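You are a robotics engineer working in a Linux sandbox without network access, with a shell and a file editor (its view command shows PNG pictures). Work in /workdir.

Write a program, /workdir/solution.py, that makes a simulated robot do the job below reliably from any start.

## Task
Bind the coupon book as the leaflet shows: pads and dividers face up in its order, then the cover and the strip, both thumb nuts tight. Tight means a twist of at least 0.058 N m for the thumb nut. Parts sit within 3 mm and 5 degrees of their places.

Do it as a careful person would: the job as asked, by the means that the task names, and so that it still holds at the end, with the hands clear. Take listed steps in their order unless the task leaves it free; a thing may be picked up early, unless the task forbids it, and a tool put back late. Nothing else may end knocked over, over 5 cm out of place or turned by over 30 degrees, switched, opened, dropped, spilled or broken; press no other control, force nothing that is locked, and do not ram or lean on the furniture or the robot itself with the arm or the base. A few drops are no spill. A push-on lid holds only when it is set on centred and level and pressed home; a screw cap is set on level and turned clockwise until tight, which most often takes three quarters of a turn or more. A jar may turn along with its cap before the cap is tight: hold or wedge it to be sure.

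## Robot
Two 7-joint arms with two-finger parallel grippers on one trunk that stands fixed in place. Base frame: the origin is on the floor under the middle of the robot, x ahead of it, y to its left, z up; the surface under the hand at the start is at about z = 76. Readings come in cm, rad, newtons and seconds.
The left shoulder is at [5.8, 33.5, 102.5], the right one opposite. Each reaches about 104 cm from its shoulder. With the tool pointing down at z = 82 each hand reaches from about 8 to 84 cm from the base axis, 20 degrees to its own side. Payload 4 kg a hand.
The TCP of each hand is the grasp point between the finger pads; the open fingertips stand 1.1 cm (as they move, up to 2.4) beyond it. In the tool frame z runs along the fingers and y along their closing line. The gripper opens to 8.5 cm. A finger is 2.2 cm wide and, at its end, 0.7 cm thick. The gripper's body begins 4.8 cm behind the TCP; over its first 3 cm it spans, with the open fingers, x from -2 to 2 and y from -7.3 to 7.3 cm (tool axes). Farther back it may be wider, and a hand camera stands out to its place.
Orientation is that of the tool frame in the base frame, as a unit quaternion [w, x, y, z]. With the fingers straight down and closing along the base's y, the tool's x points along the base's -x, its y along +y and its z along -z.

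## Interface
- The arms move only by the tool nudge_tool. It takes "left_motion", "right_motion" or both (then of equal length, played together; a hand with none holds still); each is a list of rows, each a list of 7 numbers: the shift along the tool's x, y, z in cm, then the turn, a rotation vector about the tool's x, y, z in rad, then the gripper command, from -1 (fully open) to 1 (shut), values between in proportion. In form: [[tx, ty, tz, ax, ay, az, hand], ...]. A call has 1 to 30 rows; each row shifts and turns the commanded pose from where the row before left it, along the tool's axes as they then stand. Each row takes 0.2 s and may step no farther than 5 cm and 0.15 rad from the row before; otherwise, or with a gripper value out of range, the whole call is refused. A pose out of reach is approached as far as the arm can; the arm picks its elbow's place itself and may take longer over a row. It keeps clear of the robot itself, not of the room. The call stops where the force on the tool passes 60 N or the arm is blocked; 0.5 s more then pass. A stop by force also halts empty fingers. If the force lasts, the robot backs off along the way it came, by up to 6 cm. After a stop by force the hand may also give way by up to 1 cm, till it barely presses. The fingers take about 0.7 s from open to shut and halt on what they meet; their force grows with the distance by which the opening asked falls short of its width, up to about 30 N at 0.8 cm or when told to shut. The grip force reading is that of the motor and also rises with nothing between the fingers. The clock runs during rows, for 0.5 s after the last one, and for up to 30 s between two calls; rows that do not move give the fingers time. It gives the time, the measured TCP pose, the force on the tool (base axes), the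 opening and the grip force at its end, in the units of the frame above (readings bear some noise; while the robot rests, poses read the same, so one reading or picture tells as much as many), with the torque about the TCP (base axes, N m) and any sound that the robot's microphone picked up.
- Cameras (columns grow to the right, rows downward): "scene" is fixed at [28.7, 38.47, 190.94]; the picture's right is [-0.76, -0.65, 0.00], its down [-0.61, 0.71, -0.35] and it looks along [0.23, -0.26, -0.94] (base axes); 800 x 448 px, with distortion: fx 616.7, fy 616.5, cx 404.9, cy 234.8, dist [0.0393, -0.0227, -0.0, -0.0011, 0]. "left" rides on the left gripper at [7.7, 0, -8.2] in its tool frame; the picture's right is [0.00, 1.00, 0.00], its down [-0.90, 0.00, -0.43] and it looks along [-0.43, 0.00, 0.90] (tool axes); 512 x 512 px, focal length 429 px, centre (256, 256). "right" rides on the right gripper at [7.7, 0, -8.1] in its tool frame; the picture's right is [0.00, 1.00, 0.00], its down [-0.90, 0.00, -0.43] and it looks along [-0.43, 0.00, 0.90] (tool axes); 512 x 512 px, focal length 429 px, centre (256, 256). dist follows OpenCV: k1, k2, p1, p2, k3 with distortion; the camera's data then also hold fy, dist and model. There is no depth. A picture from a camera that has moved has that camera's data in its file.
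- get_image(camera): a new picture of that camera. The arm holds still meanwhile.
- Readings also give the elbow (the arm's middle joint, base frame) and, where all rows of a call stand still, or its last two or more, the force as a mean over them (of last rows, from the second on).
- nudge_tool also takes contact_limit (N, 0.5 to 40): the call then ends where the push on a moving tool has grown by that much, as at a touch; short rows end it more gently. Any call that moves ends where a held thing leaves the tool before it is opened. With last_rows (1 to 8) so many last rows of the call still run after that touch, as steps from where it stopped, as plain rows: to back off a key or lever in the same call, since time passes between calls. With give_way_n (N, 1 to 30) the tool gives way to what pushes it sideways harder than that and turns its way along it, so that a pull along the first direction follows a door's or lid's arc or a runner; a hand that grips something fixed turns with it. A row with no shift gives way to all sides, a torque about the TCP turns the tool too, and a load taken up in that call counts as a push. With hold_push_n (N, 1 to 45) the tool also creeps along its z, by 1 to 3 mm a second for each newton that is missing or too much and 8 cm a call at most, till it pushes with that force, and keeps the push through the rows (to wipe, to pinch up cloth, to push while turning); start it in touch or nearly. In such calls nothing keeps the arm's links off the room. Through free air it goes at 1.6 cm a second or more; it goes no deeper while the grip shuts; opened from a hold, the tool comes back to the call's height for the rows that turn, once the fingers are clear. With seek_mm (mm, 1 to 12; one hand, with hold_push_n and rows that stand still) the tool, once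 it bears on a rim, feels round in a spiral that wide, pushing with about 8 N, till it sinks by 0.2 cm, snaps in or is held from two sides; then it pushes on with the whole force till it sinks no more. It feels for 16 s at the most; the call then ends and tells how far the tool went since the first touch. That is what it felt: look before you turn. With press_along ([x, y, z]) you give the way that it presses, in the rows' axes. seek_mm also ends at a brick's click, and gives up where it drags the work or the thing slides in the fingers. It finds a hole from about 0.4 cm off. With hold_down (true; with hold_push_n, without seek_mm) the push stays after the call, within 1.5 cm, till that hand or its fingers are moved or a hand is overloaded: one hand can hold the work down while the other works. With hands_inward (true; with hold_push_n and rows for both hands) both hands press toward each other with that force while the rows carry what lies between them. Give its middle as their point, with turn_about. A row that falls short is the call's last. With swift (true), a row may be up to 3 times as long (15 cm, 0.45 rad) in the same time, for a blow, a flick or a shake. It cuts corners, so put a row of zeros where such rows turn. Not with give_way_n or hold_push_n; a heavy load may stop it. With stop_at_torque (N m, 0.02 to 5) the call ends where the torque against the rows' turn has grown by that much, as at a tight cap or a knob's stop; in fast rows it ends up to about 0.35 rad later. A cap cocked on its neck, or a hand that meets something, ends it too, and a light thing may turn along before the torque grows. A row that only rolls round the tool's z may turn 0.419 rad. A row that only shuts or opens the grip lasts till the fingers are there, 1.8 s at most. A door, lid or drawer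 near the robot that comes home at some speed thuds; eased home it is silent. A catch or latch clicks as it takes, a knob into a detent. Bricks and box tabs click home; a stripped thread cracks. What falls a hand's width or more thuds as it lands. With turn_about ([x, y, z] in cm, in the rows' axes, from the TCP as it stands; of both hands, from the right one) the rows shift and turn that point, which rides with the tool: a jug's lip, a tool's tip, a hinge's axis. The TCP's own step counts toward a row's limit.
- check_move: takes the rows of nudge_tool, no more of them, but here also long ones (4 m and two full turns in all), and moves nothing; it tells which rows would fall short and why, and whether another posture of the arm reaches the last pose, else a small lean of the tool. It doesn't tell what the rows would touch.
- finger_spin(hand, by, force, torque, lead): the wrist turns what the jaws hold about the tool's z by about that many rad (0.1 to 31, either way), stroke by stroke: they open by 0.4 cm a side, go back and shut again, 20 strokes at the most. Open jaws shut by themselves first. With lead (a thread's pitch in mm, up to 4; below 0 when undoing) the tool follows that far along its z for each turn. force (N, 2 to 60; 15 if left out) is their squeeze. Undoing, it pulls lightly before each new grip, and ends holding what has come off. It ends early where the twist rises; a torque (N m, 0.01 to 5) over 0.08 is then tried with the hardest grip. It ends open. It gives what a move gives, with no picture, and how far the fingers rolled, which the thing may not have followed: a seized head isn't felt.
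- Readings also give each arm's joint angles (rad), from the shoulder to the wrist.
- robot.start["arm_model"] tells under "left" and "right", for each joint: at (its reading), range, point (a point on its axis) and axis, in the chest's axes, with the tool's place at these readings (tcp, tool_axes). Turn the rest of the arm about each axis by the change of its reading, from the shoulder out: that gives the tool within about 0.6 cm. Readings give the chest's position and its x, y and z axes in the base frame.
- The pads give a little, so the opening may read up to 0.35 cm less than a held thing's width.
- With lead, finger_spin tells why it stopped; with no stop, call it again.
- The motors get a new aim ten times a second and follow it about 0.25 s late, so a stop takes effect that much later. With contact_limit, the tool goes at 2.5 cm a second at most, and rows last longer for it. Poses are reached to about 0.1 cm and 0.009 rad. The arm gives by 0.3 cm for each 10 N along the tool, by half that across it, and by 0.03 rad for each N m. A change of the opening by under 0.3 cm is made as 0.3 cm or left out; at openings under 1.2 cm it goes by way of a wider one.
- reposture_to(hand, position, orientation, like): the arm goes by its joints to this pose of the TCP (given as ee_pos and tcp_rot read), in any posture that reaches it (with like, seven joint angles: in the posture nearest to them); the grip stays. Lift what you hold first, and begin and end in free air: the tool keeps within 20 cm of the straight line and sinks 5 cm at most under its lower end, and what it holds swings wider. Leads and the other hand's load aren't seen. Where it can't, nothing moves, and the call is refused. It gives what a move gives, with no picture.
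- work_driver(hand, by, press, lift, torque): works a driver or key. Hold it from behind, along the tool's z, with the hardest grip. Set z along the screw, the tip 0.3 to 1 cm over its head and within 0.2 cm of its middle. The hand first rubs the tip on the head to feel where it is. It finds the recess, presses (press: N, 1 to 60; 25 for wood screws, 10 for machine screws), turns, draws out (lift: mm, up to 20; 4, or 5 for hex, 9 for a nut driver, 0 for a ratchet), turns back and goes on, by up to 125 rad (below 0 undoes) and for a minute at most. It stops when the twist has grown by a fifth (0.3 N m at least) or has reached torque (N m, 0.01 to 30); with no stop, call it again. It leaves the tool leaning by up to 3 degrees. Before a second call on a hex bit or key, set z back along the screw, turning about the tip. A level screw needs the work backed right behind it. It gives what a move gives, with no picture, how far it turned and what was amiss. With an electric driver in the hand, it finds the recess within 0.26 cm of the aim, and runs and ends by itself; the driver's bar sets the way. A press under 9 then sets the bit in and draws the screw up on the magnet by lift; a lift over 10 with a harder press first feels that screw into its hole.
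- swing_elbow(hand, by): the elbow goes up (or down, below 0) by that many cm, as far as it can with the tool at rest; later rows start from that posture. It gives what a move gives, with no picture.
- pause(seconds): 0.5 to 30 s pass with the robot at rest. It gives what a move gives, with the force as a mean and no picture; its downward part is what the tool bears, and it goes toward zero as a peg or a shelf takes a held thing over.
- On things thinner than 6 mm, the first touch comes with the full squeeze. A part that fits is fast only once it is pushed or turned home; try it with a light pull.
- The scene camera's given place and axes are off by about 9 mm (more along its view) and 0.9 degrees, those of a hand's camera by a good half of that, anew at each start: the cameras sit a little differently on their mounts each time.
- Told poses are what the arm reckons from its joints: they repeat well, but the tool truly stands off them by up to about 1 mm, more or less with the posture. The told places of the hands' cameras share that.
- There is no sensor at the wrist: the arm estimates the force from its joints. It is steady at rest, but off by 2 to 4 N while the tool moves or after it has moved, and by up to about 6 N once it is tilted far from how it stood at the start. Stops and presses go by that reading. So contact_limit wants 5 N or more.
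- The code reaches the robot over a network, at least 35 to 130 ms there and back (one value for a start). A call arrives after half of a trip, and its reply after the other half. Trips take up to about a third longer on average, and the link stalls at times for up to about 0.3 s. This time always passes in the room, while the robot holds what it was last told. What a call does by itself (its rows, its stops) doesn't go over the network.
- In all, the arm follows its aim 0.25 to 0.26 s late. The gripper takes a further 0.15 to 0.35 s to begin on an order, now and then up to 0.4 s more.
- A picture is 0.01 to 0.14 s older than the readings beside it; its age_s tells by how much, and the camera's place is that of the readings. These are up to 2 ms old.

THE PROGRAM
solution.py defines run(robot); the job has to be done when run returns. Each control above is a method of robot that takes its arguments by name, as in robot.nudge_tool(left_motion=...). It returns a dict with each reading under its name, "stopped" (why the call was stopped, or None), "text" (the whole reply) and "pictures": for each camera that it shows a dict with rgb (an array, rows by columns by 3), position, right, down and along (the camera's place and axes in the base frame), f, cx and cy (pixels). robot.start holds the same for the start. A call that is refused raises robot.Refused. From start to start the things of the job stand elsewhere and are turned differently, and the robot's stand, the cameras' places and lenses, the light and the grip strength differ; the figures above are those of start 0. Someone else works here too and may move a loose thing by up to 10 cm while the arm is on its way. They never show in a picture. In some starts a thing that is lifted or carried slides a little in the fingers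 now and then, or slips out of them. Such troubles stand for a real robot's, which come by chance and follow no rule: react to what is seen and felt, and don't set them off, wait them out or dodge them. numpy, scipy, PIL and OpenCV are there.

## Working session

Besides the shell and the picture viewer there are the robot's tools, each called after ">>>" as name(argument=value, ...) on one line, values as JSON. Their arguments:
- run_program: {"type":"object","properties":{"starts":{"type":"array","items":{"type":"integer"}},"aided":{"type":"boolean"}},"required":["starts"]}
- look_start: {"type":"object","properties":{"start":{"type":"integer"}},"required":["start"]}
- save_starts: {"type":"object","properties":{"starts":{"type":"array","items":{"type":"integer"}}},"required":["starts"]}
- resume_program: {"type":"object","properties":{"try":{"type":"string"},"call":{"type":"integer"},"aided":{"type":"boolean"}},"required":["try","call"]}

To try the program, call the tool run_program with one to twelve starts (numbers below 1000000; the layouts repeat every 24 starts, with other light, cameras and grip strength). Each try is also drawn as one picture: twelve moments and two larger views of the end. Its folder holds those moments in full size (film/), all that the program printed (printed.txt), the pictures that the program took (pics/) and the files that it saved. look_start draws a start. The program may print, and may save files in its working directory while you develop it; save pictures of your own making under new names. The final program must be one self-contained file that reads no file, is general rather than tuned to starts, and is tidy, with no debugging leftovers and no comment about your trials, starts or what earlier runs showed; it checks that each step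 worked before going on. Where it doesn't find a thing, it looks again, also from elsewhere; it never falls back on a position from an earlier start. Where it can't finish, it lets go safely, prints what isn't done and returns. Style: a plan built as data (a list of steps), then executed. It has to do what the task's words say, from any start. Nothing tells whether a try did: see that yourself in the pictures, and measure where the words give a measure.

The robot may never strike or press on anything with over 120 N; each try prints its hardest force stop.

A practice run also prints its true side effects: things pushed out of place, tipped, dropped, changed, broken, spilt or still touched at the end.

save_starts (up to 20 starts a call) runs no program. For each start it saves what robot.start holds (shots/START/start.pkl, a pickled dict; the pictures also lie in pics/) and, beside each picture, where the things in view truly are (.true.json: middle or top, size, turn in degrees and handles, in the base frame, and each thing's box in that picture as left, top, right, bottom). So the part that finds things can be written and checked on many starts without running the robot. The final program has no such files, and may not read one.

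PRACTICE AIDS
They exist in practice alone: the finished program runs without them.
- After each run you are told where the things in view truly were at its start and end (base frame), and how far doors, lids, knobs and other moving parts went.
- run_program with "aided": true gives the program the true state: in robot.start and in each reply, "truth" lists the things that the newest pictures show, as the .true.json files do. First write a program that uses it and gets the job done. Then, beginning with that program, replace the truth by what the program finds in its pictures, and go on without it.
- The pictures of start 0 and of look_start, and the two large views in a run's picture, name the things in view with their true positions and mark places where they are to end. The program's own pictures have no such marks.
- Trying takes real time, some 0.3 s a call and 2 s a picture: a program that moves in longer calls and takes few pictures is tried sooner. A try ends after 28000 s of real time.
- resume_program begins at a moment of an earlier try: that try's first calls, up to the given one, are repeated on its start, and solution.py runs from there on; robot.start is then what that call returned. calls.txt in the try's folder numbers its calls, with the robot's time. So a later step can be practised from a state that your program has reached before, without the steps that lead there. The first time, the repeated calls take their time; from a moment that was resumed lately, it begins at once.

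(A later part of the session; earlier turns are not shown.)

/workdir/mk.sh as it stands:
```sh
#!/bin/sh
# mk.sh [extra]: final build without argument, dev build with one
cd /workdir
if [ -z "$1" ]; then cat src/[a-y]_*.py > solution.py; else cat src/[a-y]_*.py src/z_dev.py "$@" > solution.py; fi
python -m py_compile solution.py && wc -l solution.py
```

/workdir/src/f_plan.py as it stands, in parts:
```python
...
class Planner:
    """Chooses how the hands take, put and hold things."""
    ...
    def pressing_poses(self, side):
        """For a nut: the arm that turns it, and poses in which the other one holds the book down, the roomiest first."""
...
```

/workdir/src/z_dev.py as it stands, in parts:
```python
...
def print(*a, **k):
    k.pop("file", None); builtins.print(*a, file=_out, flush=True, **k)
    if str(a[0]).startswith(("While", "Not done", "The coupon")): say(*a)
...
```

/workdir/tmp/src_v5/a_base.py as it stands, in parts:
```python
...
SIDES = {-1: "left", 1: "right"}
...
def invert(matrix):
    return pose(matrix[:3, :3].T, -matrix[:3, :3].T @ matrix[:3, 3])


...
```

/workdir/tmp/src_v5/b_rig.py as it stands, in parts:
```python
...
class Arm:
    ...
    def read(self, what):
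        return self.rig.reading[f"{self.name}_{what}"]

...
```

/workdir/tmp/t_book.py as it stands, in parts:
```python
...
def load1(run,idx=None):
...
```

```bash
cd /workdir; cat src/z_dev.py; cat src/b_rig.py
```

```text
# ================================================================ DEV
import pickle, time, traceback
np.set_printoptions(precision=2, suppress=True, linewidth=220)
_out = open("dev.txt", "w")
import builtins
say = builtins.print
def print(*a, **k):
    k.pop("file", None); builtins.print(*a, file=_out, flush=True, **k)
    if str(a[0]).startswith(("While", "Not done", "The coupon")): say(*a)
DEV = dict(log=[], tag="", truth=[], calls=0)
def dev_look(self):
    reply = self.rig.robot.get_image(camera=self.name)
    DEV["calls"] += 1
    picture = reply["pictures"][self.name]
    DEV["truth"] = reply.get("truth", [])
    who = [f.name for f in traceback.extract_stack()[:-1] if f.name not in ("look", "look_at", "<listcomp>", "<genexpr>", "dev", "<lambda>", "wrapped")][-1]
    reading = {k: v for k, v in self.rig.reading.items() if k not in ("pictures", "text", "arm_model")}
    light = {k: (cv2.imencode(".png", v)[1] if k == "rgb" else v) for k, v in picture.items()}
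    B = DEV.get("binder")
    state = B and pickle.dumps(dict(board=B.desk.board, places={p.name: v for p, v in B.desk.places.items()}, rails=B.desk.rails, nuts=B.desk.nuts, stacked=len(B.desk.stacked), nuts_on=B.desk.nuts_on, astray=[p.name for p in B.desk.astray], hold=B.held and B.held.hold, errors=[a.mount_error for a in B.rig.arms], call=DEV["calls"]))
    DEV["log"].append(dict(tag=DEV["tag"] + ":" + who, hand=self.name, picture=light, reading=reading, truth=DEV["truth"], error=self.mount_error.copy(), state=state))
    print(f"   [pic {len(DEV['log']) - 1} {who} t{self.rig.reading['time_s']}]")
    return View(picture, self)
T0 = time.time()
def dev_call(self, control, **arguments):
    if time.time() - T0 > DEV.get("limit", 6600): raise RuntimeError("out of real time")
    DEV["calls"] += 1
    try:
        self.reading = getattr(self.robot, control)(**arguments); ok = True
    except self.robot.Refused as e:
        print("   REFUSED", control, str(e)[:200]); self.reading = self.robot.pause(seconds=0.5); ok = False
    r = self.reading
    hand = "left" if "left_motion" in arguments or arguments.get("hand") == "left" else "right"
    sound = [l for l in r["text"].split("\n") if "sound" in l.lower()]
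    if r["stopped"] or sound or control != "nudge_tool" or DEV.get("verbose"):
        print("   call", control, hand, len(arguments.get(hand + "_motion", [])), np.array(r[hand + "_ee_pos"]), "F", r[hand + "_wrist_force"], "w", r[hand + "_width"], r[hand + "_grip_force"], "q", np.round(r[hand + "_joint angles"], 1), "t", r["time_s"], str(r["stopped"])[:90], sound)
    return ok
Arm.look, Rig.call = dev_look, dev_call
def spy(owner, name, after):
    inner = getattr(owner, name)
    def wrapped(*a, **k):
        result = inner(*a, **k); after(result, *a, **k); return result
    setattr(owner, name, wrapped)
def _can(ok, self, poses):
    if not ok and DEV.get("last_cannot") != tuple(poses[-1][:3, 3].round(1)):
        DEV["last_cannot"] = tuple(poses[-1][:3, 3].round(1)); print("   cannot follow", self.name, self.aim[:3, 3], "->", poses[-1][:3, 3], "wind %.0f %.0f" % (self.winding(self.aim), self.winding(poses[-1])), "spare %.1f" % self.reach_to_spare(poses[-1]), np.round(self.read("joint angles"), 1))
spy(Arm, "can_follow", _can)
def _follow(ok, self, poses, *a, **k):
    if not ok and not self.rig.reading["stopped"]: print("   fell short", self.name, gap(self.tool, poses[-1]), np.round(self.read("joint angles"), 1))
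spy(Arm, "follow", _follow)
def tdiff(name, P):
    for t in DEV["truth"]:
        if all(w in t["name"] for w in name.split()) and np.linalg.norm(P[:2, 3] - t["centre"][:2]) < 9:
            tab = 1.2 * ("divider" in name); T = shift(*t["centre"][:2], t["foot_top_z"][0]) @ turn("z", t["yaw"]) @ shift(-tab / 2); L = invert(T) @ P
            return f" vs truth {L[:3, 3]} yaw {heading(L):.1f} tilt {slope(P):.1f}/{t['tilt']}"
    return ""
_fit = fit
def fit(*a, **k):
    DEV["fit"] = f = _fit(*a, **k); return f
def sup(): return "support %.2f sight %.2f" % (DEV["fit"].support, DEV["fit"].in_sight)
def _book(ok, self, views, *a):
    d = invert(DEV.get("book", self.desk.book)) @ self.desk.book; DEV["book"] = self.desk.book; DEV["fit"] = judge(self.desk.shape(BACK), self.desk.book, views, HOLE_PLAY)
    print("   book", ok, sup(), "moved", d[:2, 3], "%.2f" % heading(d), tdiff("back cover", self.desk.book))
spy(Scout, "follow_book", _book)
_fih = Binder.find_in_hand
def fih(self, grasp, shape, leeway, view, what, *a):
    before = grasp.hold
    try: P = _fih(self, grasp, shape, leeway, view, what, *a); DEV["fit"] = judge(shape, P, [view])
    finally: print("   in hand", sup())
    d = before @ invert(grasp.hold); print("      change", d[:3, 3], np.degrees(rotation_vector(d)), tdiff(what, P)); return P
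Binder.find_in_hand = fih
def _appr(g, self, *a): 
    ax = g.hold[:3, 2]; print(f"   grasp {g.arm.name} x{g.hold[0,3]+ax[0]*2:.1f} s{split_lean(g.hold)[1]:.0f} t{np.degrees(np.arcsin(ax[0])):.0f} r{np.degrees(np.arcsin(ax[1])):.0f} o{overhang(g.hold, g.width):.2f}")
spy(Binder, "approach", _appr)
def _spot(f, self, part, placed, views, radius, leeway):
    if leeway is SETTLED: print("   spot", f and ("%.2f sight %.2f" % (f.support, f.in_sight), (invert(placed) @ f.pose)[:3, 3], "discord %.2f" % discord(part, f.pose, views), tdiff(part.name, f.pose)))
spy(Scout, "spot", _spot)
def _seat(ok, self, part):
    e = invert(self.seat(part)) @ self.places[part]
    if abs(e[:2, 3]).max() < 4: print("   seated", ok, e[:3, 3], np.degrees(rotation_vector(e)), sup(), tdiff(part.name, self.places[part]))
spy(Desk, "is_seated", _seat)
def _rec(ok, self, part, *a): print("   recognise", part.name, ok, ok and (self.desk.places[part][:3, 3], tdiff(part.name, self.desk.places[part])))
spy(Scout, "recognise", _rec)
def nuts_truth(): return [(t["centre"], t["yaw"], t["tilt"]) for t in DEV["truth"] if "nut" in t["name"] or "back" in t["name"]]
spy(Scout, "nut_on_post", lambda h, self, side, view: print("   nut on post", h, sup(), nuts_truth()))
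spy(Binder, "torque", lambda r, self, arm, *a: print("   torque %.3f" % r, arm.read("grip_force"), arm.read("ee_pos"), self.rig.other(arm).read("wrist_force"), "real %.0f" % (time.time() - T0)))
def _wind(r, self, arm, side, *a):
    print("   stroke %.0f" % arm.winding(arm.tool), arm.read("ee_pos"), np.round(arm.read("joint angles"), 1), "nut %.2f" % self.desk.nuts_on[side], arm.read("grip_force"), "M", arm.read("moment")[2], self.rig.other(arm).read("wrist_force")[2], self.rig.other(arm).read("ee_pos"), "t", self.rig.reading["time_s"], "real %.0f" % (time.time() - T0))
spy(Binder, "stroke", _wind)
spy(Arm, "press", lambda r, self, *a, **k: print("   pressed", self.name, self.read("ee_pos"), self.read("wrist_force")))
spy(Arm, "grip", lambda r, self, o: self.read("grip_force") > 5 and print("   grip %.2f" % o, self.read("width"), self.read("grip_force"), self.read("wrist_force")))
spy(Binder, "let_go", lambda r, self, g: g.width < 2 and print("   let go at", (g.arm.tool @ invert(g.hold))[:3, 3]))
_perform = perform
def perform(binder, step):
    DEV["binder"], DEV["tag"] = binder, step.what; t0 = time.time()
    print("==", step.what, "t", binder.rig.reading["time_s"])
    ok = _perform(binder, step); print("   real %.0f s" % (time.time() - t0))
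    if step.action == "tighten" and ok:
        arm = binder.rig.arms[0] if not binder.rig.arms[0].is_resting() else binder.rig.arms[1]; arm.look(); print("   after", nuts_truth())
    return ok
def dev_save(robot, **more):
    pickle.dump(dict(start=DEV.get("start") or dict(robot.start), log=DEV["log"], **more), open("log.pkl", "wb"))
_run = run
def run(robot):
    try: _run(robot)
    except Exception: print(traceback.format_exc()); say("CRASH", traceback.format_exc()[-300:])
    dev_save(robot)


# ---------------------------------------------------------------- the arms

def split_lean(tool):
    """A tool's orientation as a lean away from straight down (a rotation vector) and a yaw in degrees."""
    axis = np.cross(-UP, tool[:3, 2])
    lean = axis / max(np.linalg.norm(axis), 1e-9) * np.arccos(np.clip(-tool[2, 2], -1, 1))
    return lean, heading(twist(np.r_[0, 0, 0, -lean]) @ tool)


def between(start, goal, yaw_change, stride, swing):
    """Poses from start to goal, at most stride cm and swing degrees apart."""
    (lean0, yaw0), (lean1, yaw1) = split_lean(start), split_lean(goal)
    if yaw_change is None:
        yaw_change = wrap(yaw1 - yaw0)
    angle = abs(yaw_change) + np.degrees(np.linalg.norm(lean1 - lean0))
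    travel = goal[:3, 3] - start[:3, 3]
    count = int(max(1, np.ceil(np.linalg.norm(travel) / stride), np.ceil(angle / swing)))
    return [twist(np.r_[start[:3, 3] + t * travel, lean0 + t * (lean1 - lean0)])
            @ turn("z", yaw0 + t * yaw_change) @ FLIP for t in np.arange(1, count + 1) / count]


def postures(corners, step):
    """Joint angles along a way through these corners, at most step apart."""
    return [angles for a, b in zip(corners, corners[1:]) for angles in np.linspace(a, b, 2 + int(np.abs(b - a).max() / step))[1:]]


class Arm:
    """One arm: its readings, the pose it was last told, and its moves."""

    def __init__(self, rig, name):
        self.rig, self.name = rig, name
        start = rig.robot.start
        chest = pose(np.transpose(start["chest axes"]), start["chest position"])
        model = start["arm_model"][name]
        self.joints = list(zip(model["at"], apply(chest, model["point"]), unit(np.array(model["axis"])) @ chest[:3, :3].T))
        self.model_tool = chest @ pose(Rotation.from_matrix(np.transpose(model["tool_axes"])).as_matrix(), model["tcp"])
        self.shoulder, self.sense = self.joints[1][1], np.sign(self.joints[0][2][2])
        self.aim, self.settled = self.tool, 1
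        self.opening = self.read("width")
        self.mount = invert(self.tool) @ camera_pose(start["pictures"][name])
        self.mount_error = np.eye(4)
        self.calibrated = False
        self.load = np.zeros((0, 3))

    def read(self, what):
        return self.rig.reading[f"{self.name}_{what}"]

    @property
    def tool(self):
        return pose(Rotation.from_quat(np.roll(self.read("tcp_rot"), -1)).as_matrix(), self.read("ee_pos"))

    def tool_at(self, angles):
        moved_by = np.eye(4)
        for angle, (at, point, axis) in zip(angles, self.joints):
            moved_by = moved_by @ twist(np.r_[point, (angle - at) * axis]) @ shift(*-point)
        return moved_by @ self.model_tool

    def is_twisted(self):
        """Whether the wrist is bent backward or the upper arm is wound up."""
        angles = self.read("joint angles")
        return angles[5] < 0 or abs(angles[0] + angles[2]) > 3.3

    def wrist_offset(self, tool):
        return tool[:3, 3] - WRIST_LENGTH * tool[:3, 2] - self.shoulder

    def reach_to_spare(self, tool):
        distance = np.linalg.norm(self.wrist_offset(tool))
        return min(distance - ARM_SPAN[0], ARM_SPAN[1] - distance)

    def winding(self, tool):
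        """Degrees between the camera's side of the hand and the way from the shoulder to the wrist."""
        return wrap(split_lean(tool)[1] - bearing(self.wrist_offset(tool)))

    def forearm(self, tool):
        """The forearm's direction, with the elbow up."""
        offset = self.wrist_offset(tool)
        span = np.linalg.norm(offset)
        droop = np.arccos(np.clip((span ** 2 + FOREARM ** 2 - UPPER_ARM ** 2) / (2 * span * FOREARM), -1, 1))
        return twist(np.r_[0, 0, 0, droop * unit(np.cross(UP, offset))])[:3, :3] @ unit(offset)

    def wrist_bend(self, tool):
        return np.degrees(np.arccos(np.clip(self.forearm(tool) @ tool[:3, 2], -1, 1)))

    def bends_down(self, tool):
        """Whether the wrist bends downward or sideways from the forearm, well away from straight."""
        forearm = self.forearm(tool)
        downward = unit(forearm[2] * forearm - UP)
        return tool[:3, 2] @ downward > -0.15 and self.wrist_bend(tool) > 30

    def skeleton(self, tool):
        """Points along the arm from its foot to the gripper's flange."""
        wrist = self.shoulder + self.wrist_offset(tool)
        joints = [self.shoulder - 25 * UP, self.shoulder, wrist - FOREARM * self.forearm(tool), wrist, apply(tool, (0, 0, -15))]
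        return np.vstack([np.linspace(a, b, 9) for a, b in zip(joints, joints[1:])])

    def reaches(self, tool, spare=0.0, bend=35):
        return self.reach_to_spare(tool) >= spare and abs(self.winding(tool)) < 135 and bend < self.wrist_bend(tool) < 110

    def within_reach(self, tool):
        """The pose, drawn toward the shoulder or pushed from it as far as the arm's span asks."""
        offset = self.wrist_offset(tool)
        span = np.clip(np.linalg.norm(offset), *ARM_SPAN)
        outward = np.sqrt(max(span ** 2 - offset[2] ** 2, 100))
        return shift(*unit(offset[:2]) * outward - offset[:2]) @ tool

    def yaw_change(self, goal):
        """The turn to the goal that keeps the wrist's last joint off its stops."""
        now = self.winding(self.aim)
        now += 360 * round((self.sense * np.degrees(self.read("joint angles")[6]) - now) / 360)
        change = wrap(split_lean(goal)[1] - split_lean(self.aim)[1])
        return change + 360 * round((self.winding(goal) - now - change) / 360)

    def rows(self, poses, openings):
        """The rows that lead through the poses, rounded as the robot takes them, and where they end."""
        at, rows = self.aim, []
        for goal, opening in zip(poses, np.broadcast_to(openings, len(poses))):
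            step = invert(at) @ goal
            six = np.r_[np.round(step[:3, 3], 2), np.round(rotation_vector(step), 3)]
            rows.append([*six.tolist(), float(np.clip(1 - 2 * opening / FULL_OPENING, -1, 1))])
            at = at @ twist(six)
        return rows, at

    def can_follow(self, poses):
        sparse = poses[::-1][::-(-len(poses) // 30)][::-1]
        try:
            reply = self.rig.robot.check_move(**{self.name + "_motion": self.rows(sparse, self.opening)[0]})
        except self.rig.robot.Refused:
            return False
        return not any("short" in key for key in reply)

    def follow(self, poses, opening=None, **options):
        """Moves through the poses, with one opening or one for each; tells whether the hand got to the last."""
        openings = np.broadcast_to(self.opening if opening is None else opening, len(poses))
        self.opening = float(openings[-1])
        for first in range(0, len(poses), 30):
            rows, self.aim = self.rows(poses[first:first + 30], openings[first:first + 30])
            self.rig.call("nudge_tool", **{self.name + "_motion": rows}, **options)
            distance, angle = gap(self.aim, self.tool)
            if self.rig.reading["stopped"] or distance > 0.6 or angle > 3:
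                self.resume_here()
                return False
        self.settled += 1
        self.aim = self.aim @ twist(self.lag() / min(self.settled, 8))
        return True

    def lag(self):
        error = invert(self.aim) @ self.tool
        return np.r_[error[:3, 3], rotation_vector(error)]

    def resume_here(self):
        self.aim, self.settled = self.tool, 1

    def line(self, goal, stride=2.0, opening=None, **options):
        return self.follow(between(self.aim, goal, None, stride, 6), opening, **options)

    def rise(self, height):
        """Goes straight up, however hard the hand was pressing."""
        top = self.tool[2, 3] + height
        for _ in range(3):
            self.resume_here()
            way = between(self.aim, shift(z=top - self.aim[2, 3]) @ self.aim, None, 1.0, 6)
            self.follow([self.within_reach(tool) for tool in way])
            if self.rig.reading["stopped"] or self.tool[2, 3] > top - 0.7:
                return

    def rolled(self, degrees, stride, start=None):
        """Poses that turn the tool about its own axis, clockwise for a thing that it points at."""
        count = int(np.ceil(abs(degrees) / stride))
        return [(self.aim if start is None else start) @ turn("z", degrees * k / count) for k in range(1, count + 1)]

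    def press(self, poses, force, **options):
        """Moves through the poses while pushing straight down."""
        self.follow(poses, hold_push_n=force, press_along=(-self.aim[2, :3]).round(3).tolist(), **options)
        self.resume_here()

    def grip(self, opening):
        self.opening = opening
        rows = self.rows([self.aim], opening)[0]
        self.rig.call("nudge_tool", **{self.name + "_motion": rows})

    def holds(self, width):
        return abs(self.read("width") - width + 0.1) < 0.35 and self.read("grip_force") > 6

    def plain_angles(self, tool):
        swivel, roll = self.sense * np.radians([bearing(self.wrist_offset(tool)), self.winding(tool)])
        return np.array([swivel, 0.5, 0, 1.4, 0, 1.2, roll])

    def reposture(self, goal, like):
        orientation = np.roll(Rotation.from_matrix(goal[:3, :3]).as_quat(), 1)
        done = self.rig.call("reposture_to", hand=self.name, position=goal[:3, 3].tolist(),
                             orientation=orientation.tolist(), like=like.tolist())
        self.resume_here()
        distance, angle = gap(self.tool, goal)
        return done and distance < 1 and angle < 4

    def resting_pose(self):
        outward = np.sign(self.shoulder[1])
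        return shift(*self.shoulder + (20, 20 * outward, 7)) @ turn("z", 45 + 45 * outward) @ FLIP

    def is_resting(self):
        return np.linalg.norm(self.read("ee_pos") - self.resting_pose()[:3, 3]) < 3

    def look(self):
        picture = self.rig.robot.get_image(camera=self.name)["pictures"][self.name]
        return View(picture, self)


class Rig:
    def __init__(self, robot):
        self.robot, self.reading = robot, robot.start
        self.arms = [Arm(self, name) for name in HANDS]

    def other(self, arm):
        return self.arms[arm is self.arms[0]]

    def call(self, control, **arguments):
        """Makes a call that moves; after a refusal the readings are taken afresh."""
        try:
            self.reading = getattr(self.robot, control)(**arguments)
            return True
        except self.robot.Refused:
            self.reading = self.robot.pause(seconds=0.5)
            return False
```

```bash
cd /workdir; ./mk.sh; cat > tmp/t_sp4.py <<'E'
__name__='x'; exec(open('/workdir/tmp/t_book.py').read())
import time,sys
run=sys.argv[1]
d,rig,get=load1(run)
ks=[k for k,e in enumerate(d['log']) if e['tag'].startswith('tight') or 'nut' in e['tag']]
if ks:
    v,desk,S=get(ks[-1])
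    for a in rig.arms: a.calibrated=True
    out=[]
    for side in SIDES:
        t=time.time()
        try: out.append((side,[(a.name,(invert(desk.book)@T)[:3,3].round(1).tolist()) for a,T in islice(Planner(rig,desk).pressing_poses(side),2)],round(time.time()-t,1)))
        except Trouble as e: out.append((side,str(e)))
    print(run,len(desk.stacked),out)
E
head -12 dv.py; nproc; ls -d runs/031_* runs/033_* runs/034_start16 runs/034_start0| sed 's/runs\///' | timeout 200 xargs -P 8 -n1 python tmp/t_sp4.py
```

```text
2265 solution.py
def cls(P): return NUT_TILTS.index(tilt_of(P))
import pickle,json,glob,sys,time,types,numpy as np
np.set_printoptions(precision=2,suppress=True,linewidth=200)
exec(''.join(open(f).read() for f in sorted(glob.glob('/workdir/src/[a-y]_*.py'))))
class FakeRobot:
    def __init__(s,start): s.start=start
def start_views(st):
    rig=Rig(FakeRobot(st)); return rig,[View(st['pictures']['scene'])]+[View(st['pictures'][a.name],a) for a in rig.arms]
def draw(view,items,scale=1):
    im=np.clip(view.image,0,255).astype('u1')[:,:,::-1].copy(); im[view.clear==0]//=2
    im=cv2.resize(im,None,fx=scale,fy=scale,interpolation=cv2.INTER_CUBIC)
    for shape,P,col in items:
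2
031_start16 11 [(-1, [('left', [3.8, -1.8, 6.0]), ('left', [4.1, -0.8, 6.0])], 0.5), (1, [('left', [7.3, -3.2, 6.0]), ('left', [7.3, -3.2, 6.0])], 1.4)]
031_start18 11 [(-1, [('left', [3.8, -1.8, 6.0]), ('left', [3.8, -1.8, 6.0])], 0.6), (1, [('left', [-4.0, -3.4, 6.0]), ('left', [-4.1, -3.2, 6.3])], 1.4)]
031_start22 11 [(-1, [('left', [3.8, -1.8, 6.0]), ('left', [3.8, -1.8, 6.0])], 0.7), (1, [('left', [-4.0, -3.4, 6.0]), ('left', [-4.1, -3.2, 6.3])], 1.6)]
031_start13 11 [(-1, [('left', [3.8, -1.8, 6.0]), ('left', [4.1, -0.8, 6.0])], 0.7), (1, [('left', [7.0, -3.7, 6.0]), ('left', [6.8, -3.5, 6.3])], 1.7)]
031_start19 11 [(-1, [], 0.0), (1, [('right', [-3.5, -2.3, 6.0]), ('right', [-3.0, -2.6, 6.0])], 2.5)]
031_start0 11 [(-1, [('left', [3.6, -1.7, 6.3]), ('left', [3.8, -1.3, 6.3])], 1.0), (1, [('right', [-3.8, -1.8, 6.0]), ('right', [-3.5, -2.3, 6.0])], 1.8)]
031_start21 11 [(-1, [('left', [3.6, -1.7, 6.3]), ('left', [3.8, -1.3, 6.3])], 0.9), (1, [('right', [-3.8, -1.8, 6.0]), ('right', [-3.5, -2.3, 6.0])], 2.6)]
031_start4 11 [(-1, [('right', [2.9, -2.4, 6.3]), ('right', [3.0, -2.6, 6.0])], 1.2), (1, [('right', [-3.8, -1.8, 6.0]), ('right', [-3.5, -2.3, 6.0])], 2.6)]
031_start8 11 [(-1, [('left', [3.8, -1.8, 6.0]), ('left', [3.8, -1.8, 6.0])], 0.6), (1, [('left', [7.0, -3.7, 6.0]), ('left', [7.0, -3.7, 6.0])], 1.5)]
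031_start5 11 [(-1, [('left', [3.8, -1.8, 6.0]), ('left', [3.6, -1.7, 6.3])], 0.8), (1, [('left', [0.5, -3.6, 6.0]), ('left', [1.7, -4.1, 6.0])], 1.4)]
031_start9 11 [(-1, [('left', [3.8, -1.8, 6.0]), ('left', [3.8, -1.8, 6.0])], 0.7), (1, [('left', [6.4, -3.8, 6.3]), ('left', [6.5, -4.0, 6.0])], 1.8)]
033_start13 11 [(-1, [('left', [3.8, -1.8, 6.0]), ('left', [3.8, -1.8, 6.0])], 0.7), (1, [('left', [2.2, -3.9, 6.0]), ('left', [-1.0, -3.4, 6.0])], 1.8)]
033_start16 11 [(-1, [('left', [3.8, -1.8, 6.0]), ('left', [3.8, -1.8, 6.0])], 0.6), (1, [('left', [7.0, -3.7, 6.0]), ('left', [7.0, -3.7, 6.0])], 1.5)]
033_start0 11 [(-1, [('left', [3.6, -1.7, 6.3]), ('left', [3.8, -1.3, 6.3])], 0.8), (1, [('right', [-3.8, -1.8, 6.0]), ('right', [-3.5, -2.3, 6.0])], 2.9)]
033_start17 11 [(-1, [('left', [3.8, -1.8, 6.0]), ('left', [3.8, -1.8, 6.0])], 0.7), (1, [('left', [2.2, -3.9, 6.0]), ('left', [6.5, -4.0, 6.0])], 2.0)]
033_start21 11 [(-1, [('left', [3.6, -1.7, 6.3]), ('left', [3.8, -1.3, 6.3])], 0.5), (1, [('right', [-3.8, -1.8, 6.0]), ('right', [-3.5, -2.3, 6.0])], 2.1)]
033_start18 11 [(-1, [('left', [3.8, -1.8, 6.0]), ('left', [3.8, -1.8, 6.0])], 0.9), (1, [('left', [-4.0, -3.4, 6.0]), ('left', [-4.1, -3.2, 6.3])], 2.1)]
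033_start19 11 [(-1, [('left', [3.6, -1.7, 6.3]), ('left', [3.8, -1.3, 6.3])], 0.8), (1, [('right', [-3.8, -1.8, 6.0]), ('right', [-3.5, -2.3, 6.0])], 2.6)]
033_start5 11 [(-1, [('left', [3.8, -1.8, 6.0]), ('left', [3.6, -1.7, 6.3])], 0.9), (1, [('left', [0.5, -3.6, 6.0]), ('left', [1.7, -4.1, 6.0])], 1.8)]
033_start4 11 [(-1, [('right', [2.9, -2.4, 6.3]), ('right', [3.0, -2.6, 6.0])], 1.3), (1, [('right', [-3.8, -1.8, 6.0]), ('right', [-3.5, -2.3, 6.0])], 2.1)]
034_start16 3 [(-1, [], 0.2), (1, [], 0.2)]
034_start0 3 [(-1, [], 1.0), (1, [], 0.5)]
```

```bash
cd /workdir; cat tmp/x_e3.py; grep -v "book True\|in hand\|change \[" runs/034_start5/dev.txt | tail -60 | cut -c1-200
```

```text
VARIANTS = {(39.79, 54.27, 110.67, 37.62, 0.38, 108.84): (16, -3), (41.04, 64.93, 104.42, 40.26, -22.16, 110.04): (0, -3), (50.71, 31.02, 102.05, 42.67, -17.15, 108.69): (19, -3), (43.11, 62.98, 101.71, 37.13, 6.3, 101.99): (8, 2), (46.27, 59.36, 101.8, 37.52, 2.8, 101.23): (22, 3), (40.77, 54.44, 110.73, 45.21, 8.4, 105.4): (9, 7), (48.88, 59.47, 100.54, 45.41, 7.42, 105.89): (13, 5), (41.51, 55.26, 111.06, 37.59, 1.27, 100.6): (18, 4), (43.21, 32.96, 105.83, 43.46, -15.08, 104.92): (5, 3), (53.56, 9.05, 100.63, 51.34, -35.96, 101.28): (4, 6), (48.93, 23.78, 102.48, 43.53, -14.78, 107.52): (21, 5), (42.63, 52.0, 106.87, 37.57, 1.41, 104.07): (17, 6)}
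import os
rng = np.random.default_rng(int.from_bytes(os.urandom(4), "little"))
def state(arm):
    DEV["truth"] = arm.rig.robot.get_image(camera=arm.name).get("truth", [])
    b = [t for t in DEV["truth"] if "back" in t["name"]]; n = sorted([t for t in DEV["truth"] if "nut" in t["name"] and t["centre"][2] > 78], key=lambda t: np.linalg.norm(np.array(t["centre"]) - arm.tool[:3, 3]))
    return "nut %s book %s real %.0f" % (n and (n[0]["yaw"], n[0]["centre"][2]), b and (b[0]["centre"][:2], b[0]["yaw"]), time.time() - T0)
def drop(self, part):
    desk = self.desk
    self.find(BACK, part)
    grasp = self.pick(part)
    self.lift(grasp, 2.0, part.name)
    place = desk.book @ shift(rng.uniform(-3, 3), rng.uniform(-5, -3.6), HOVER) @ turn("z", rng.uniform(-8, 8))
    try:
        self.carry(grasp, place, part.name)
        self.let_go(grasp)
    finally:
        desk.places[part] = grasp.arm.tool @ invert(grasp.hold)
    self.back_off(grasp.arm)
Binder.drop = drop
_run2 = run
def run(robot):
    global PLAN
    DEV["limit"] = 1e9
    if "truth" in robot.start:
        DEV["limit"] = 1400
        key = np.array(list(robot.start["left_ee_pos"]) + list(robot.start["right_ee_pos"]))
        s, k = min(VARIANTS.items(), key=lambda kv: np.abs(key - kv[0]).sum())[1]
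        if k < 0:
            FULL, side = stack_height(LAYERS), 1 if s == 16 else -1
            def wrench_pose(self, arm, side, winding):
                position = self.desk.post(side, FULL + 0.25 + fingertip(2 * NUT_RADIUS))[:3, 3]
                return shift(*position) @ turn("z", bearing(position - arm.shoulder) + winding) @ FLIP
            Planner.wrench_pose = wrench_pose
            spy(Binder, "stroke", lambda r, self, arm, *a: print("X", state(arm)))
            _tighten = Binder.tighten
            def tighten(self, side):
                self.desk.nuts_on[side] = stack_height(self.desk.stacked) + 0.45
                _tighten(self, side)
            Binder.tighten = tighten
            Binder.hold_book = lambda self, arm, tool, force, inner=Binder.hold_book: (print("X hold", force), inner(self, arm, tool, force))
            PLAN = PLAN[:2 - k] + [Step("nut", "set_nut", (side,), 4), Step("tightening", "tighten", (side,), 2)]
        else:
            PLAN = PLAN[:2 + k] + [step for j in range(k, 11) for step in (Step("dropping", "drop", (LAYERS[j],), 2), PLAN[2 + j])]
    _run2(robot)
   [pic 1 sweep t37.0]
   [pic 2 sweep t38.8]
   [pic 3 sweep t40.4]
   [pic 4 sweep t41.9]
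   [pic 5 calibrate t51.8]
   [pic 6 calibrate t53.6]
   [pic 7 calibrate t56.3]
   [pic 8 calibrate t59.2]
   [pic 9 calibrate t62.9]
   recognise binding strip True (array([83.08, 21.44, 77.4 ]), ' vs truth [ 0.06 -0.11 -0.  ] yaw 0.2 tilt 0.0/0')
   real 361 s
== calibrating the other camera t 62.9
   [pic 10 calibrate t102.3]
   [pic 11 calibrate t104.1]
   [pic 12 calibrate t107.0]
   [pic 13 calibrate t109.9]
   [pic 14 calibrate t113.6]
   real 130 s
== laying the blue pad on the posts t 113.6
   grasp left x0.0 s180 t0 r0 o0.30
   [pic 15 pick t128.1]
   spot ('0.98 sight 1.00', array([-0.01,  0.  , -0.06]), 'discord 0.06', ' vs truth [ 0.07 -0.11 -0.06] yaw 0.0 tilt 0.5/0')
   grip 4.50 5.39 34.1 [-0.9, -1.0, 1.3]
   [pic 16 sight t138.1]
   [pic 17 sight t143.5]
   [pic 18 inspect t148.8]
   seated True [-0.05 -0.04 -0.07] [ 0.01  0.88 -0.39] support 0.99 sight 1.00  vs truth [ 0.1  -0.05 -0.07] yaw -0.1 tilt 0.9/0
   real 116 s
== laying the teal divider on the posts t 148.8
   grasp left x-0.0 s180 t-12 r0 o0.38
   [pic 19 pick t151.4]
   spot ('0.97 sight 1.00', array([ 0.01,  0.03, -0.12]), 'discord 0.02', ' vs truth [ 0.09  0.01 -0.12] yaw 0.0 tilt 0.2/0')
   grip 4.50 5.39 28.5 [-1.6, -0.4, 0.3]
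   [pic 20 sight t159.1]
   [pic 21 sight t165.1]
   [pic 22 inspect t170.3]
   seated True [ 0.03  0.04 -0.07] [-0.   -0.03 -0.21] support 0.91 sight 1.00  vs truth [ 0.05 -0.11 -0.07] yaw -0.5 tilt 0.0/0
   real 97 s
== laying the green pad on the posts t 170.3
   grasp left x4.5 s-178 t-35 r6 o0.70
   [pic 23 pick t174.9]
   spot ('0.85 sight 1.00', array([-0.03, -0.04, -0.11]), 'discord 0.01', ' vs truth [ 0.15 -0.11 -0.11] yaw -0.1 tilt 0.4/0')
   grip 4.50 5.45 28.1 [-2.7, -0.2, -0.2]
   [pic 24 sight t186.9]
   [pic 25 sight t192.4]
   [pic 26 inspect t197.6]
   seated True [ 0.03  0.01 -0.09] [ 0.52 -0.74 -0.04] support 0.99 sight 1.00  vs truth [ 0.05 -0.05 -0.14] yaw 0.1 tilt 0.9/0
   real 103 s
== dropping t 197.6
   grasp left x0.0 s180 t0 r5 o0.70
   [pic 27 pick t202.7]
   spot ('0.96 sight 1.00', array([-0.06,  0.02, -0.08]), 'discord 0.03', ' vs truth [ 0.05 -0.12 -0.08] yaw 0.0 tilt 0.2/0')
While dropping: the fingers missed the brown divider.
   [pic 28 glances t220.8]
   [pic 29 glances t224.5]
   recognise brown divider True (array([ 46.64, -16.33,  77.4 ]), ' vs truth [0.03 0.05 0.  ] yaw 0.2 tilt 0.0/0')
   book False support 0.00 sight 0.00 moved [0. 0.] 0.00 
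While dropping: neither hand can get at the brown divider.
   real 99 s
Not done: dropping; laying the brown divider on the posts; dropping; laying the yellow pad on the posts; dropping; laying the red divider on the posts; dropping; laying the orange pad on the posts; dr
```

```bash
cd /workdir; for r in $(ls runs | cut -c1-3 | sort -u); do f=$(ls -d runs/${r}_* | head -1); echo "$r n=$(ls -d runs/${r}_* | wc -l) strokes=$(cat runs/${r}_*/dev.txt 2>/dev/null | grep -c 'stroke\|finger_spin') pressed=$(cat runs/${r}_*/dev.txt 2>/dev/null | grep -c 'pressed')"; done | tail -22; cat tmp/x_bare.py | head -40; cat tmp/x_e2.py | cut -c1-200 | tail -45
```

```text
013 n=1 strokes=0 pressed=0
014 n=1 strokes=0 pressed=0
015 n=1 strokes=0 pressed=0
016 n=1 strokes=0 pressed=0
017 n=12 strokes=0 pressed=0
018 n=6 strokes=0 pressed=0
019 n=4 strokes=0 pressed=0
020 n=1 strokes=0 pressed=0
021 n=3 strokes=0 pressed=0
022 n=1 strokes=0 pressed=0
023 n=1 strokes=0 pressed=0
024 n=1 strokes=0 pressed=0
025 n=6 strokes=0 pressed=2
026 n=1 strokes=0 pressed=0
027 n=12 strokes=185 pressed=28
028 n=12 strokes=16 pressed=18
029 n=10 strokes=0 pressed=0
030 n=2 strokes=0 pressed=0
031 n=12 strokes=394 pressed=39
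032 n=8 strokes=99 pressed=10
033 n=12 strokes=140 pressed=51
034 n=12 strokes=0 pressed=13

import os
rng = np.random.default_rng(int.from_bytes(os.urandom(4), "little"))
SIDE, Binder.BOOK_PUSH = (1 if rng.random() < 0.7 else -1), int(rng.choice([18, 30]))
FULL = stack_height(LAYERS)
def wrench_pose(self, arm, side, winding):
    position = self.desk.post(side, FULL + 0.25 + fingertip(2 * NUT_RADIUS))[:3, 3]
    return shift(*position) @ turn("z", bearing(position - arm.shoulder) + winding) @ FLIP
Planner.wrench_pose = wrench_pose
def state(arm):
    DEV["truth"] = arm.rig.robot.get_image(camera=arm.name).get("truth", [])
    b = [t for t in DEV["truth"] if "back" in t["name"]]; n = [t for t in DEV["truth"] if "nut" in t["name"] and t["centre"][2] > 78]
    return "rel %d z %s book %s %s" % ((n[0]["yaw"] - b[0]["yaw"]) % 360, n[0]["centre"][2], b[0]["centre"][:2], b[0]["yaw"]) if b and n else str(b + n)
def tighten(self, side):
    desk = self.desk
    self.find(BACK)
    arm, press, (first, last) = self.bring_hands(side)
    holder = self.rig.other(arm)
    self.hold_book(holder, desk.book @ press)
    self.check_book(self.pilot.look(arm))
    wrench = self.planner.wrench_pose(arm, side, last)
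    arm.line(shift(z=2.5) @ wrench)
    arm.line(wrench, 0.5, contact_limit=8)
    print("X variant", side, self.BOOK_PUSH, arm.name, press[:3, 3], "tilt %.0f" % np.degrees(np.arccos(-press[2, 2])), state(arm))
    span, extra, shut = first - last, 0, 2 * NUT_RADIUS - SQUEEZE
    M = lambda: arm.read("moment")[2]
    for k in range(19):
        if time.time() - T0 > DEV["limit"]: break
        forth = span - (40 if k >= 17 else 6 if k >= 12 else 0)
        self.stroke(arm, side, span, forth); out = [M()]
        if k >= 12:
            arm.follow(arm.rolled(3, 1)); out.append(M())
            arm.grip(NUT_OPENING); out.append(M())
            arm.follow([arm.aim] + arm.rolled(3, 1), shut); out.append(M())
            if k >= 17:
                closed = self.twists(arm, 17, 12); out.append(M())
            arm.grip(NUT_OPENING); out.append(M())
            if k >= 17: print("X   small steps %.3f idle %.3f" % (np.mean(closed), np.mean(self.twists(arm, 17, 12))))
        print("X", k, out, state(arm), "t", self.rig.reading["time_s"], "real %.0f" % (time.time() - T0))
    self.clear_hands(); print("X end", state(arm))
    rel, text = state(arm)
    print("X variant", DEV["variant"], arm.name, press[:3, 3], "tilt %.0f" % np.degrees(np.arccos(-press[2, 2])), "span", first - last, text)
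    span, total = first - last, [0, rel]
    def go(tag, forth=span):
        self.stroke(arm, side, span, forth)
        rel, text = state(arm)
        d = None if rel is None or total[1] is None else (total[1] - rel + 60) % 360 - 60
        total[:] = total[0] + (d or 0), rel
        print("X", tag, "d", d, "total", total[0], text)
        return d
    for k in range(20):
        d = go("A%d" % k)
        if k > 10 and d is not None and d < 25: break
    self.stroke(arm, side, span, 0)
    closed = self.twists(arm, 14, 10); arm.grip(NUT_OPENING); idle = self.twists(arm, 14, 10)
    print("X twist closed %.3f idle %.3f" % (np.mean(closed), np.mean(idle)), closed, idle, state(arm)[1])
    arm.follow(arm.rolled(span - 28, 23.9))
    holder.press([holder.aim] * 10, DEV["variant"][4], hold_down=True)
    print("X push2", state(arm)[1])
    for k in range(4):
        d = go("B%d" % k)
        if d is not None and d < 25: break
    arm.grip(NUT_OPENING)
    holder.rise(2.0)
    print("X free", state(arm)[1])
    arm.follow(arm.rolled(-40, 23.9)); arm.grip(2 * NUT_RADIUS - SQUEEZE); arm.follow(arm.rolled(12, 4)); arm.grip(NUT_OPENING)
    print("X free turned", state(arm)[1])
    self.clear_hands(); print("X end", state(arm)[1])
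Binder.tighten = tighten
def hold_book(self, arm, tool):
    arm.line(shift(z=1) @ tool)
    arm.line(tool, 0.5, contact_limit=8)
    arm.press([arm.aim] * 10, self.BOOK_PUSH, hold_down=True)
    print("X holder dz %.2f" % (arm.tool[2, 3] - tool[2, 3]))
Binder.hold_book = hold_book
_run2 = run
def run(robot):
    global PLAN, PRESSING_SPOTS
    key = np.array(list(robot.start["left_ee_pos"]) + list(robot.start["right_ee_pos"]))
    v = DEV["variant"] = min(VARIANTS.items(), key=lambda kv: np.abs(key - kv[0]).sum())[1]
    PRESSING_SPOTS = [(0, v[2]), (60, (-2, -0.8)), (90, (5.5, -2.2)), (120, (-5, -1.6))]
    Binder.BOOK_PUSH = v[3]
    PLAN = PLAN[:15] + [Step("tightening", "tighten", (v[1],), 1)]
    _run2(robot)
DEV["limit"] = 6300
```

```bash
cd /workdir; grep -h "stroke\|^X\|pressed\|torque\|== tight" runs/033_start16/dev.txt | cut -c1-210 | head -50; grep -c . runs/031_start19/dev.txt; grep -h "book \|== tight\|While" runs/031_start19/dev.txt | tail -8 | cut -c1-200
```

```text
   pressed left [46.49, 45.06, 84.43] [-2.2, 2.5, 7.7]
== tightening t 625.5
X before rel 248 z 82.2 book ([44.4, 41.5], -90.0) strip z 80.9 tilt 0 hold z 86.49 F -1 t 644 real 2541
   pressed right [40.65, 34.74, 82.16] [-3.1, -4.7, 18.1]
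X holder dz -0.48
X variant (16, 1, (5.5, -2.2), 18, 35) left [ 6.95 -3.65  6.04] tilt 70 span 167.0 rel 248 z 82.2 book ([44.5, 41.7], -90.0) strip z 81.2 tilt 4 hold z 82.16 F 18 t 656 real 2681
   stroke -83 [46.32, 37.81, 83.74] [-0.9  1.  -1.3  1.9  1.   1.1  0.5] nut 4.96 18.6 M 0.01 16.9 [40.72, 34.89, 82.14] t 661.1 real 2784
X A0 d 165.0 total 165.0 rel 83 z 82.2 book ([44.6, 41.7], -91.0) strip z 81.2 tilt 4 hold z 82.14 F 17 t 661 real 2786
   stroke -83 [46.31, 37.85, 83.75] [-0.9  1.  -1.3  1.9  1.   1.1  0.5] nut 4.93 15.7 M -0.07 18.1 [40.72, 34.96, 82.16] t 667.3 real 2889
X A1 d 168.0 total 333.0 rel 275 z 82.2 book ([44.7, 41.7], -91.0) strip z 81.2 tilt 4 hold z 82.16 F 18 t 667 real 2891
   stroke -83 [46.34, 37.77, 83.76] [-0.9  0.9 -1.3  1.9  1.   1.1  0.5] nut 4.89 20.0 M 0.09 17.4 [40.73, 34.98, 82.13] t 673.8 real 2995
X A2 d 164.0 total 497.0 rel 111 z 82.1 book ([44.7, 41.7], -92.0) strip z 81.2 tilt 4 hold z 82.13 F 17 t 674 real 2999
   stroke -83 [46.34, 37.79, 83.71] [-0.9  0.9 -1.3  1.9  1.   1.1  0.5] nut 4.85 19.0 M 0.1 18.3 [40.72, 35.0, 82.19] t 679.9 real 3101
X A3 d 167.0 total 664.0 rel 304 z 82.1 book ([44.7, 41.7], -92.0) strip z 81.2 tilt 4 hold z 82.19 F 18 t 680 real 3104
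   stroke -84 [46.34, 37.76, 83.79] [-0.9  0.9 -1.3  1.9  1.   1.1  0.5] nut 4.81 16.5 M -0.1 17.8 [40.69, 35.03, 82.2] t 686.1 real 3249
X A4 d 166.0 total 830.0 rel 138 z 82.1 book ([44.8, 41.7], -93.0) strip z 81.2 tilt 4 hold z 82.20 F 18 t 686 real 3253
   stroke -83 [46.38, 37.75, 83.75] [-0.9  1.  -1.3  1.9  1.   1.1  0.5] nut 4.78 18.8 M -0.03 17.8 [40.7, 35.04, 82.2] t 692.6 real 3400
X A5 d 167.0 total 997.0 rel 331 z 82.0 book ([44.8, 41.7], -93.0) strip z 81.2 tilt 4 hold z 82.20 F 18 t 693 real 3404
   stroke -83 [46.35, 37.72, 83.74] [-0.9  0.9 -1.3  1.9  1.   1.1  0.5] nut 4.74 18.9 M -0.02 18.0 [40.67, 35.06, 82.2] t 698.7 real 3536
X A6 d 166.0 total 1163.0 rel 165 z 82.0 book ([44.8, 41.7], -93.0) strip z 81.3 tilt 4 hold z 82.20 F 18 t 699 real 3539
   stroke -83 [46.35, 37.75, 83.75] [-0.9  0.9 -1.3  1.9  1.   1.1  0.5] nut 4.70 19.6 M -0.01 18.2 [40.67, 35.07, 82.2] t 704.7 real 3639
X A7 d 166.0 total 1329.0 rel 359 z 82.0 book ([44.8, 41.7], -93.0) strip z 81.2 tilt 4 hold z 82.20 F 18 t 705 real 3642
   stroke -83 [46.37, 37.73, 83.75] [-0.9  0.9 -1.3  1.9  1.   1.1  0.5] nut 4.67 16.1 M -0.02 18.1 [40.68, 35.07, 82.2] t 710.8 real 3774
X A8 d 166.0 total 1495.0 rel 193 z 81.9 book ([44.9, 41.7], -94.0) strip z 81.2 tilt 4 hold z 82.20 F 18 t 711 real 3780
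   stroke -83 [46.39, 37.68, 83.75] [-0.9  0.9 -1.3  1.9  1.   1.1  0.5] nut 4.63 18.7 M 0.02 18.0 [40.69, 35.07, 82.2] t 716.8 real 3922
X A9 d 165.0 total 1660.0 rel 28 z 81.9 book ([44.9, 41.7], -94.0) strip z 81.2 tilt 3 hold z 82.20 F 18 t 717 real 3925
   stroke -84 [46.36, 37.68, 83.76] [-0.9  0.9 -1.3  1.9  1.   1.1  0.5] nut 4.59 18.7 M 0.01 18.3 [40.67, 35.08, 82.2] t 723.1 real 4070
X A10 d 166.0 total 1826.0 rel 222 z 81.8 book ([44.8, 41.7], -94.0) strip z 81.2 tilt 4 hold z 82.20 F 18 t 723 real 4074
   stroke -83 [46.39, 37.69, 83.75] [-0.9  0.9 -1.3  1.9  1.   1.1  0.5] nut 4.55 19.8 M 0.02 17.5 [40.7, 35.07, 82.2] t 729.5 real 4260
X A11 d 168.0 total 1994.0 rel 54 z 81.8 book ([44.9, 41.7], -94.0) strip z 81.2 tilt 3 hold z 82.20 F 18 t 730 real 4264
   stroke -84 [46.38, 37.7, 83.74] [-0.9  0.9 -1.3  1.9  1.   1.1  0.5] nut 4.52 19.5 M -0.08 17.5 [40.68, 35.08, 82.2] t 736.0 real 4443
X A12 d 161.0 total 2155.0 rel 253 z 81.7 book ([44.9, 41.7], -94.0) strip z 81.1 tilt 3 hold z 82.20 F 18 t 736 real 4447
   stroke -84 [46.37, 37.69, 83.7] [-0.9  0.9 -1.3  1.9  1.   1.1  0.5] nut 4.48 19.1 M -0.02 17.8 [40.69, 35.1, 82.21] t 742.2 real 4599
X A13 d 161.0 total 2316.0 rel 92 z 81.7 book ([44.9, 41.7], -94.0) strip z 81.0 tilt 2 hold z 82.21 F 18 t 742 real 4602
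   stroke -84 [46.45, 37.79, 83.86] [-0.9  0.9 -1.3  1.9  1.   1.1  0.5] nut 4.44 18.8 M 0.05 17.5 [40.73, 35.08, 82.2] t 748.4 real 4743
X A14 d 2.0 total 2318.0 rel 90 z 81.7 book ([45.4, 41.5], -99.0) strip z 81.0 tilt 2 hold z 82.20 F 18 t 748 real 4746
   stroke 84 [46.49, 37.62, 83.8] [ 0.4  0.6  0.8  2.  -0.6  0.8 -0.9] nut 4.44 16.0 M -0.04 17.4 [40.7, 35.12, 82.2] t 752.8 real 4826
X twist closed 0.069 idle 0.037 [0.08, 0.15, 0.08, 0.08, 0.03, 0.04, 0.1, 0.06, 0.05, 0.02] [0.0, -0.01, -0.01, 0.02, 0.01, 0.08, 0.11, 0.09, 0.08, 0.0] rel 90 z 81.7 book ([45.4, 41.5], -99.0) strip z 81.0 til
   pressed right [40.77, 35.2, 82.07] [-5.5, -6.4, 35.0]
X push2 rel 90 z 81.7 book ([45.5, 41.6], -99.0) strip z 81.1 tilt 3 hold z 82.07 F 35 t 776 real 5365
   stroke -83 [46.58, 37.85, 83.82] [-0.8  0.8 -1.1  1.9  0.9  1.   0.6] nut 4.41 18.4 M 0.12 34.1 [40.83, 35.28, 82.06] t 781.8 real 5519
X B0 d 0.0 total 2318.0 rel 90 z 81.7 book ([46.0, 41.4], -104.0) strip z 81.1 tilt 3 hold z 82.06 F 34 t 782 real 5522
X free rel 91 z 81.7 book ([45.9, 41.1], -104.0) strip z 81.0 tilt 0 hold z 84.05 F -3 t 788 real 5650
X free turned rel 91 z 81.7 book ([46.4, 41.3], -109.0) strip z 81.0 tilt 0 hold z 84.05 F -3 t 794 real 5710
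X end rel 91 z 81.7 book ([46.4, 41.3], -109.0) strip z 81.0 tilt 0 hold z 88.13 F -2 t 798 real 5722
291
   book True support 0.89 sight 0.90 moved [0.02 0.01] 0.16  vs truth [-0.16 -0.02 -0.  ] yaw 0.7 tilt 0.0/0
== tightening the left thumb nut t 441.6
   book True support 0.84 sight 0.93 moved [0.01 0.01] -0.27  vs truth [-0.15 -0.02 -0.  ] yaw 0.4 tilt 0.0/0
   book True support 0.82 sight 1.00 moved [0.01 0.04] 0.18  vs truth [-0.07 -0.05 -0.  ] yaw 0.6 tilt 0.0/0
== tightening the right thumb nut t 651.2
   book True support 0.83 sight 0.97 moved [0.07 0.11] -1.61  vs truth [ 0.01 -0.07 -0.  ] yaw -0.1 tilt 0.0/0
   book True support 0.72 sight 0.96 moved [-0.08  0.01] -0.61  vs truth [-0.   -0.13  0.  ] yaw -0.7 tilt 0.0/0
The coupon book is bound.
```

```bash
cd /workdir; for f in runs/031_*/dev.txt runs/033_*/dev.txt; do python - $f <<'E'
import re,sys
t=open(sys.argv[1]).read()
steps=re.findall(r'^== (.*?) t [\d.]+$',t,re.M); reals=[int(x) for x in re.findall(r'^   real (\d+) s',t,re.M)]
st=[int(x) for x in re.findall(r'^   stroke .* real (\d+)',t,re.M)]
import numpy as np
print(sys.argv[1][5:-8], 'lay',sum(reals[:15]),'tight',reals[15:],'strokes',len(st),'median',np.median(np.diff(st)) if len(st)>2 else None, t.strip().split('\n')[-1][:40])
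E
done; stat -c '%y %n' runs/03[0-4]_start*/dev.txt | sort | awk '{print $2,$4}' | cut -c1-8,19- | awk 'NR%6==0'
```

```text
031_start0 lay 1714 tight [3228, 3468] strokes 32 median 178.0 The coupon book is bound.
031_start13 lay 1727 tight [2962, 4475] strokes 39 median 134.0 The coupon book is bound.
031_start16 lay 1748 tight [4595, 4281] strokes 44 median 137.0 The coupon book is bound.
031_start17 lay 1461 tight [] strokes 0 median None Not done: laying the white divider on th
031_start18 lay 1830 tight [4359, 2609] strokes 37 median 121.5 The coupon book is bound.
031_start19 lay 1649 tight [3097, 3352] strokes 34 median 165.0 The coupon book is bound.
031_start21 lay 1671 tight [3346, 3590] strokes 37 median 151.5 The coupon book is bound.
031_start22 lay 1820 tight [2644, 2761] strokes 33 median 134.5 The coupon book is bound.
031_start4 lay 2066 tight [2762, 3524] strokes 32 median 160.0 The coupon book is bound.
031_start5 lay 2174 tight [2429, 2726] strokes 32 median 139.0 The coupon book is bound.
031_start8 lay 1862 tight [5089, 2380] strokes 41 median 126.5 The coupon book is bound.
031_start9 lay 1675 tight [2675, 2664] strokes 33 median 123.5 The coupon book is bound.
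033_start0 lay 1668 tight [28] strokes 0 median None Not done: tightening.
033_start13 lay 1927 tight [3443] strokes 18 median 145.0 The coupon book is bound.
033_start16 lay 2495 tight [3226] strokes 17 median 146.0 The coupon book is bound.
033_start17 lay 2200 tight [3961] strokes 18 median 165.0 The coupon book is bound.
033_start18 lay 1894 tight [3367] strokes 18 median 149.0 The coupon book is bound.
033_start19 lay 2193 tight [4062] strokes 19 median 168.5 The coupon book is bound.
033_start21 lay 1664 tight [] strokes 12 median 405.0 RuntimeError: out of real time
033_start22 lay 2495 tight [] strokes 0 median None Not done: laying the brown divider on th
033_start4 lay 1806 tight [3829] strokes 18 median 177.0 The coupon book is bound.
033_start5 lay 3720 tight [] strokes 16 median 155.0 RuntimeError: out of real time
033_start8 lay 3187 tight [] strokes 0 median None Not done: laying the front cover on the 
033_start9 lay 2712 tight [] strokes 0 median None Not done: laying the front cover on the 
01:54:58 runs/031_start5/dev.txt
02:24:12 runs/031_start13/dev.txt
03:18:55 runs/032_start9/dev.txt
04:20:30 runs/033_start22/dev.txt
05:14:26 runs/033_start16/dev.txt
06:03:05 runs/034_start19/dev.txt
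06:09:49 runs/034_start8/dev.txt
```

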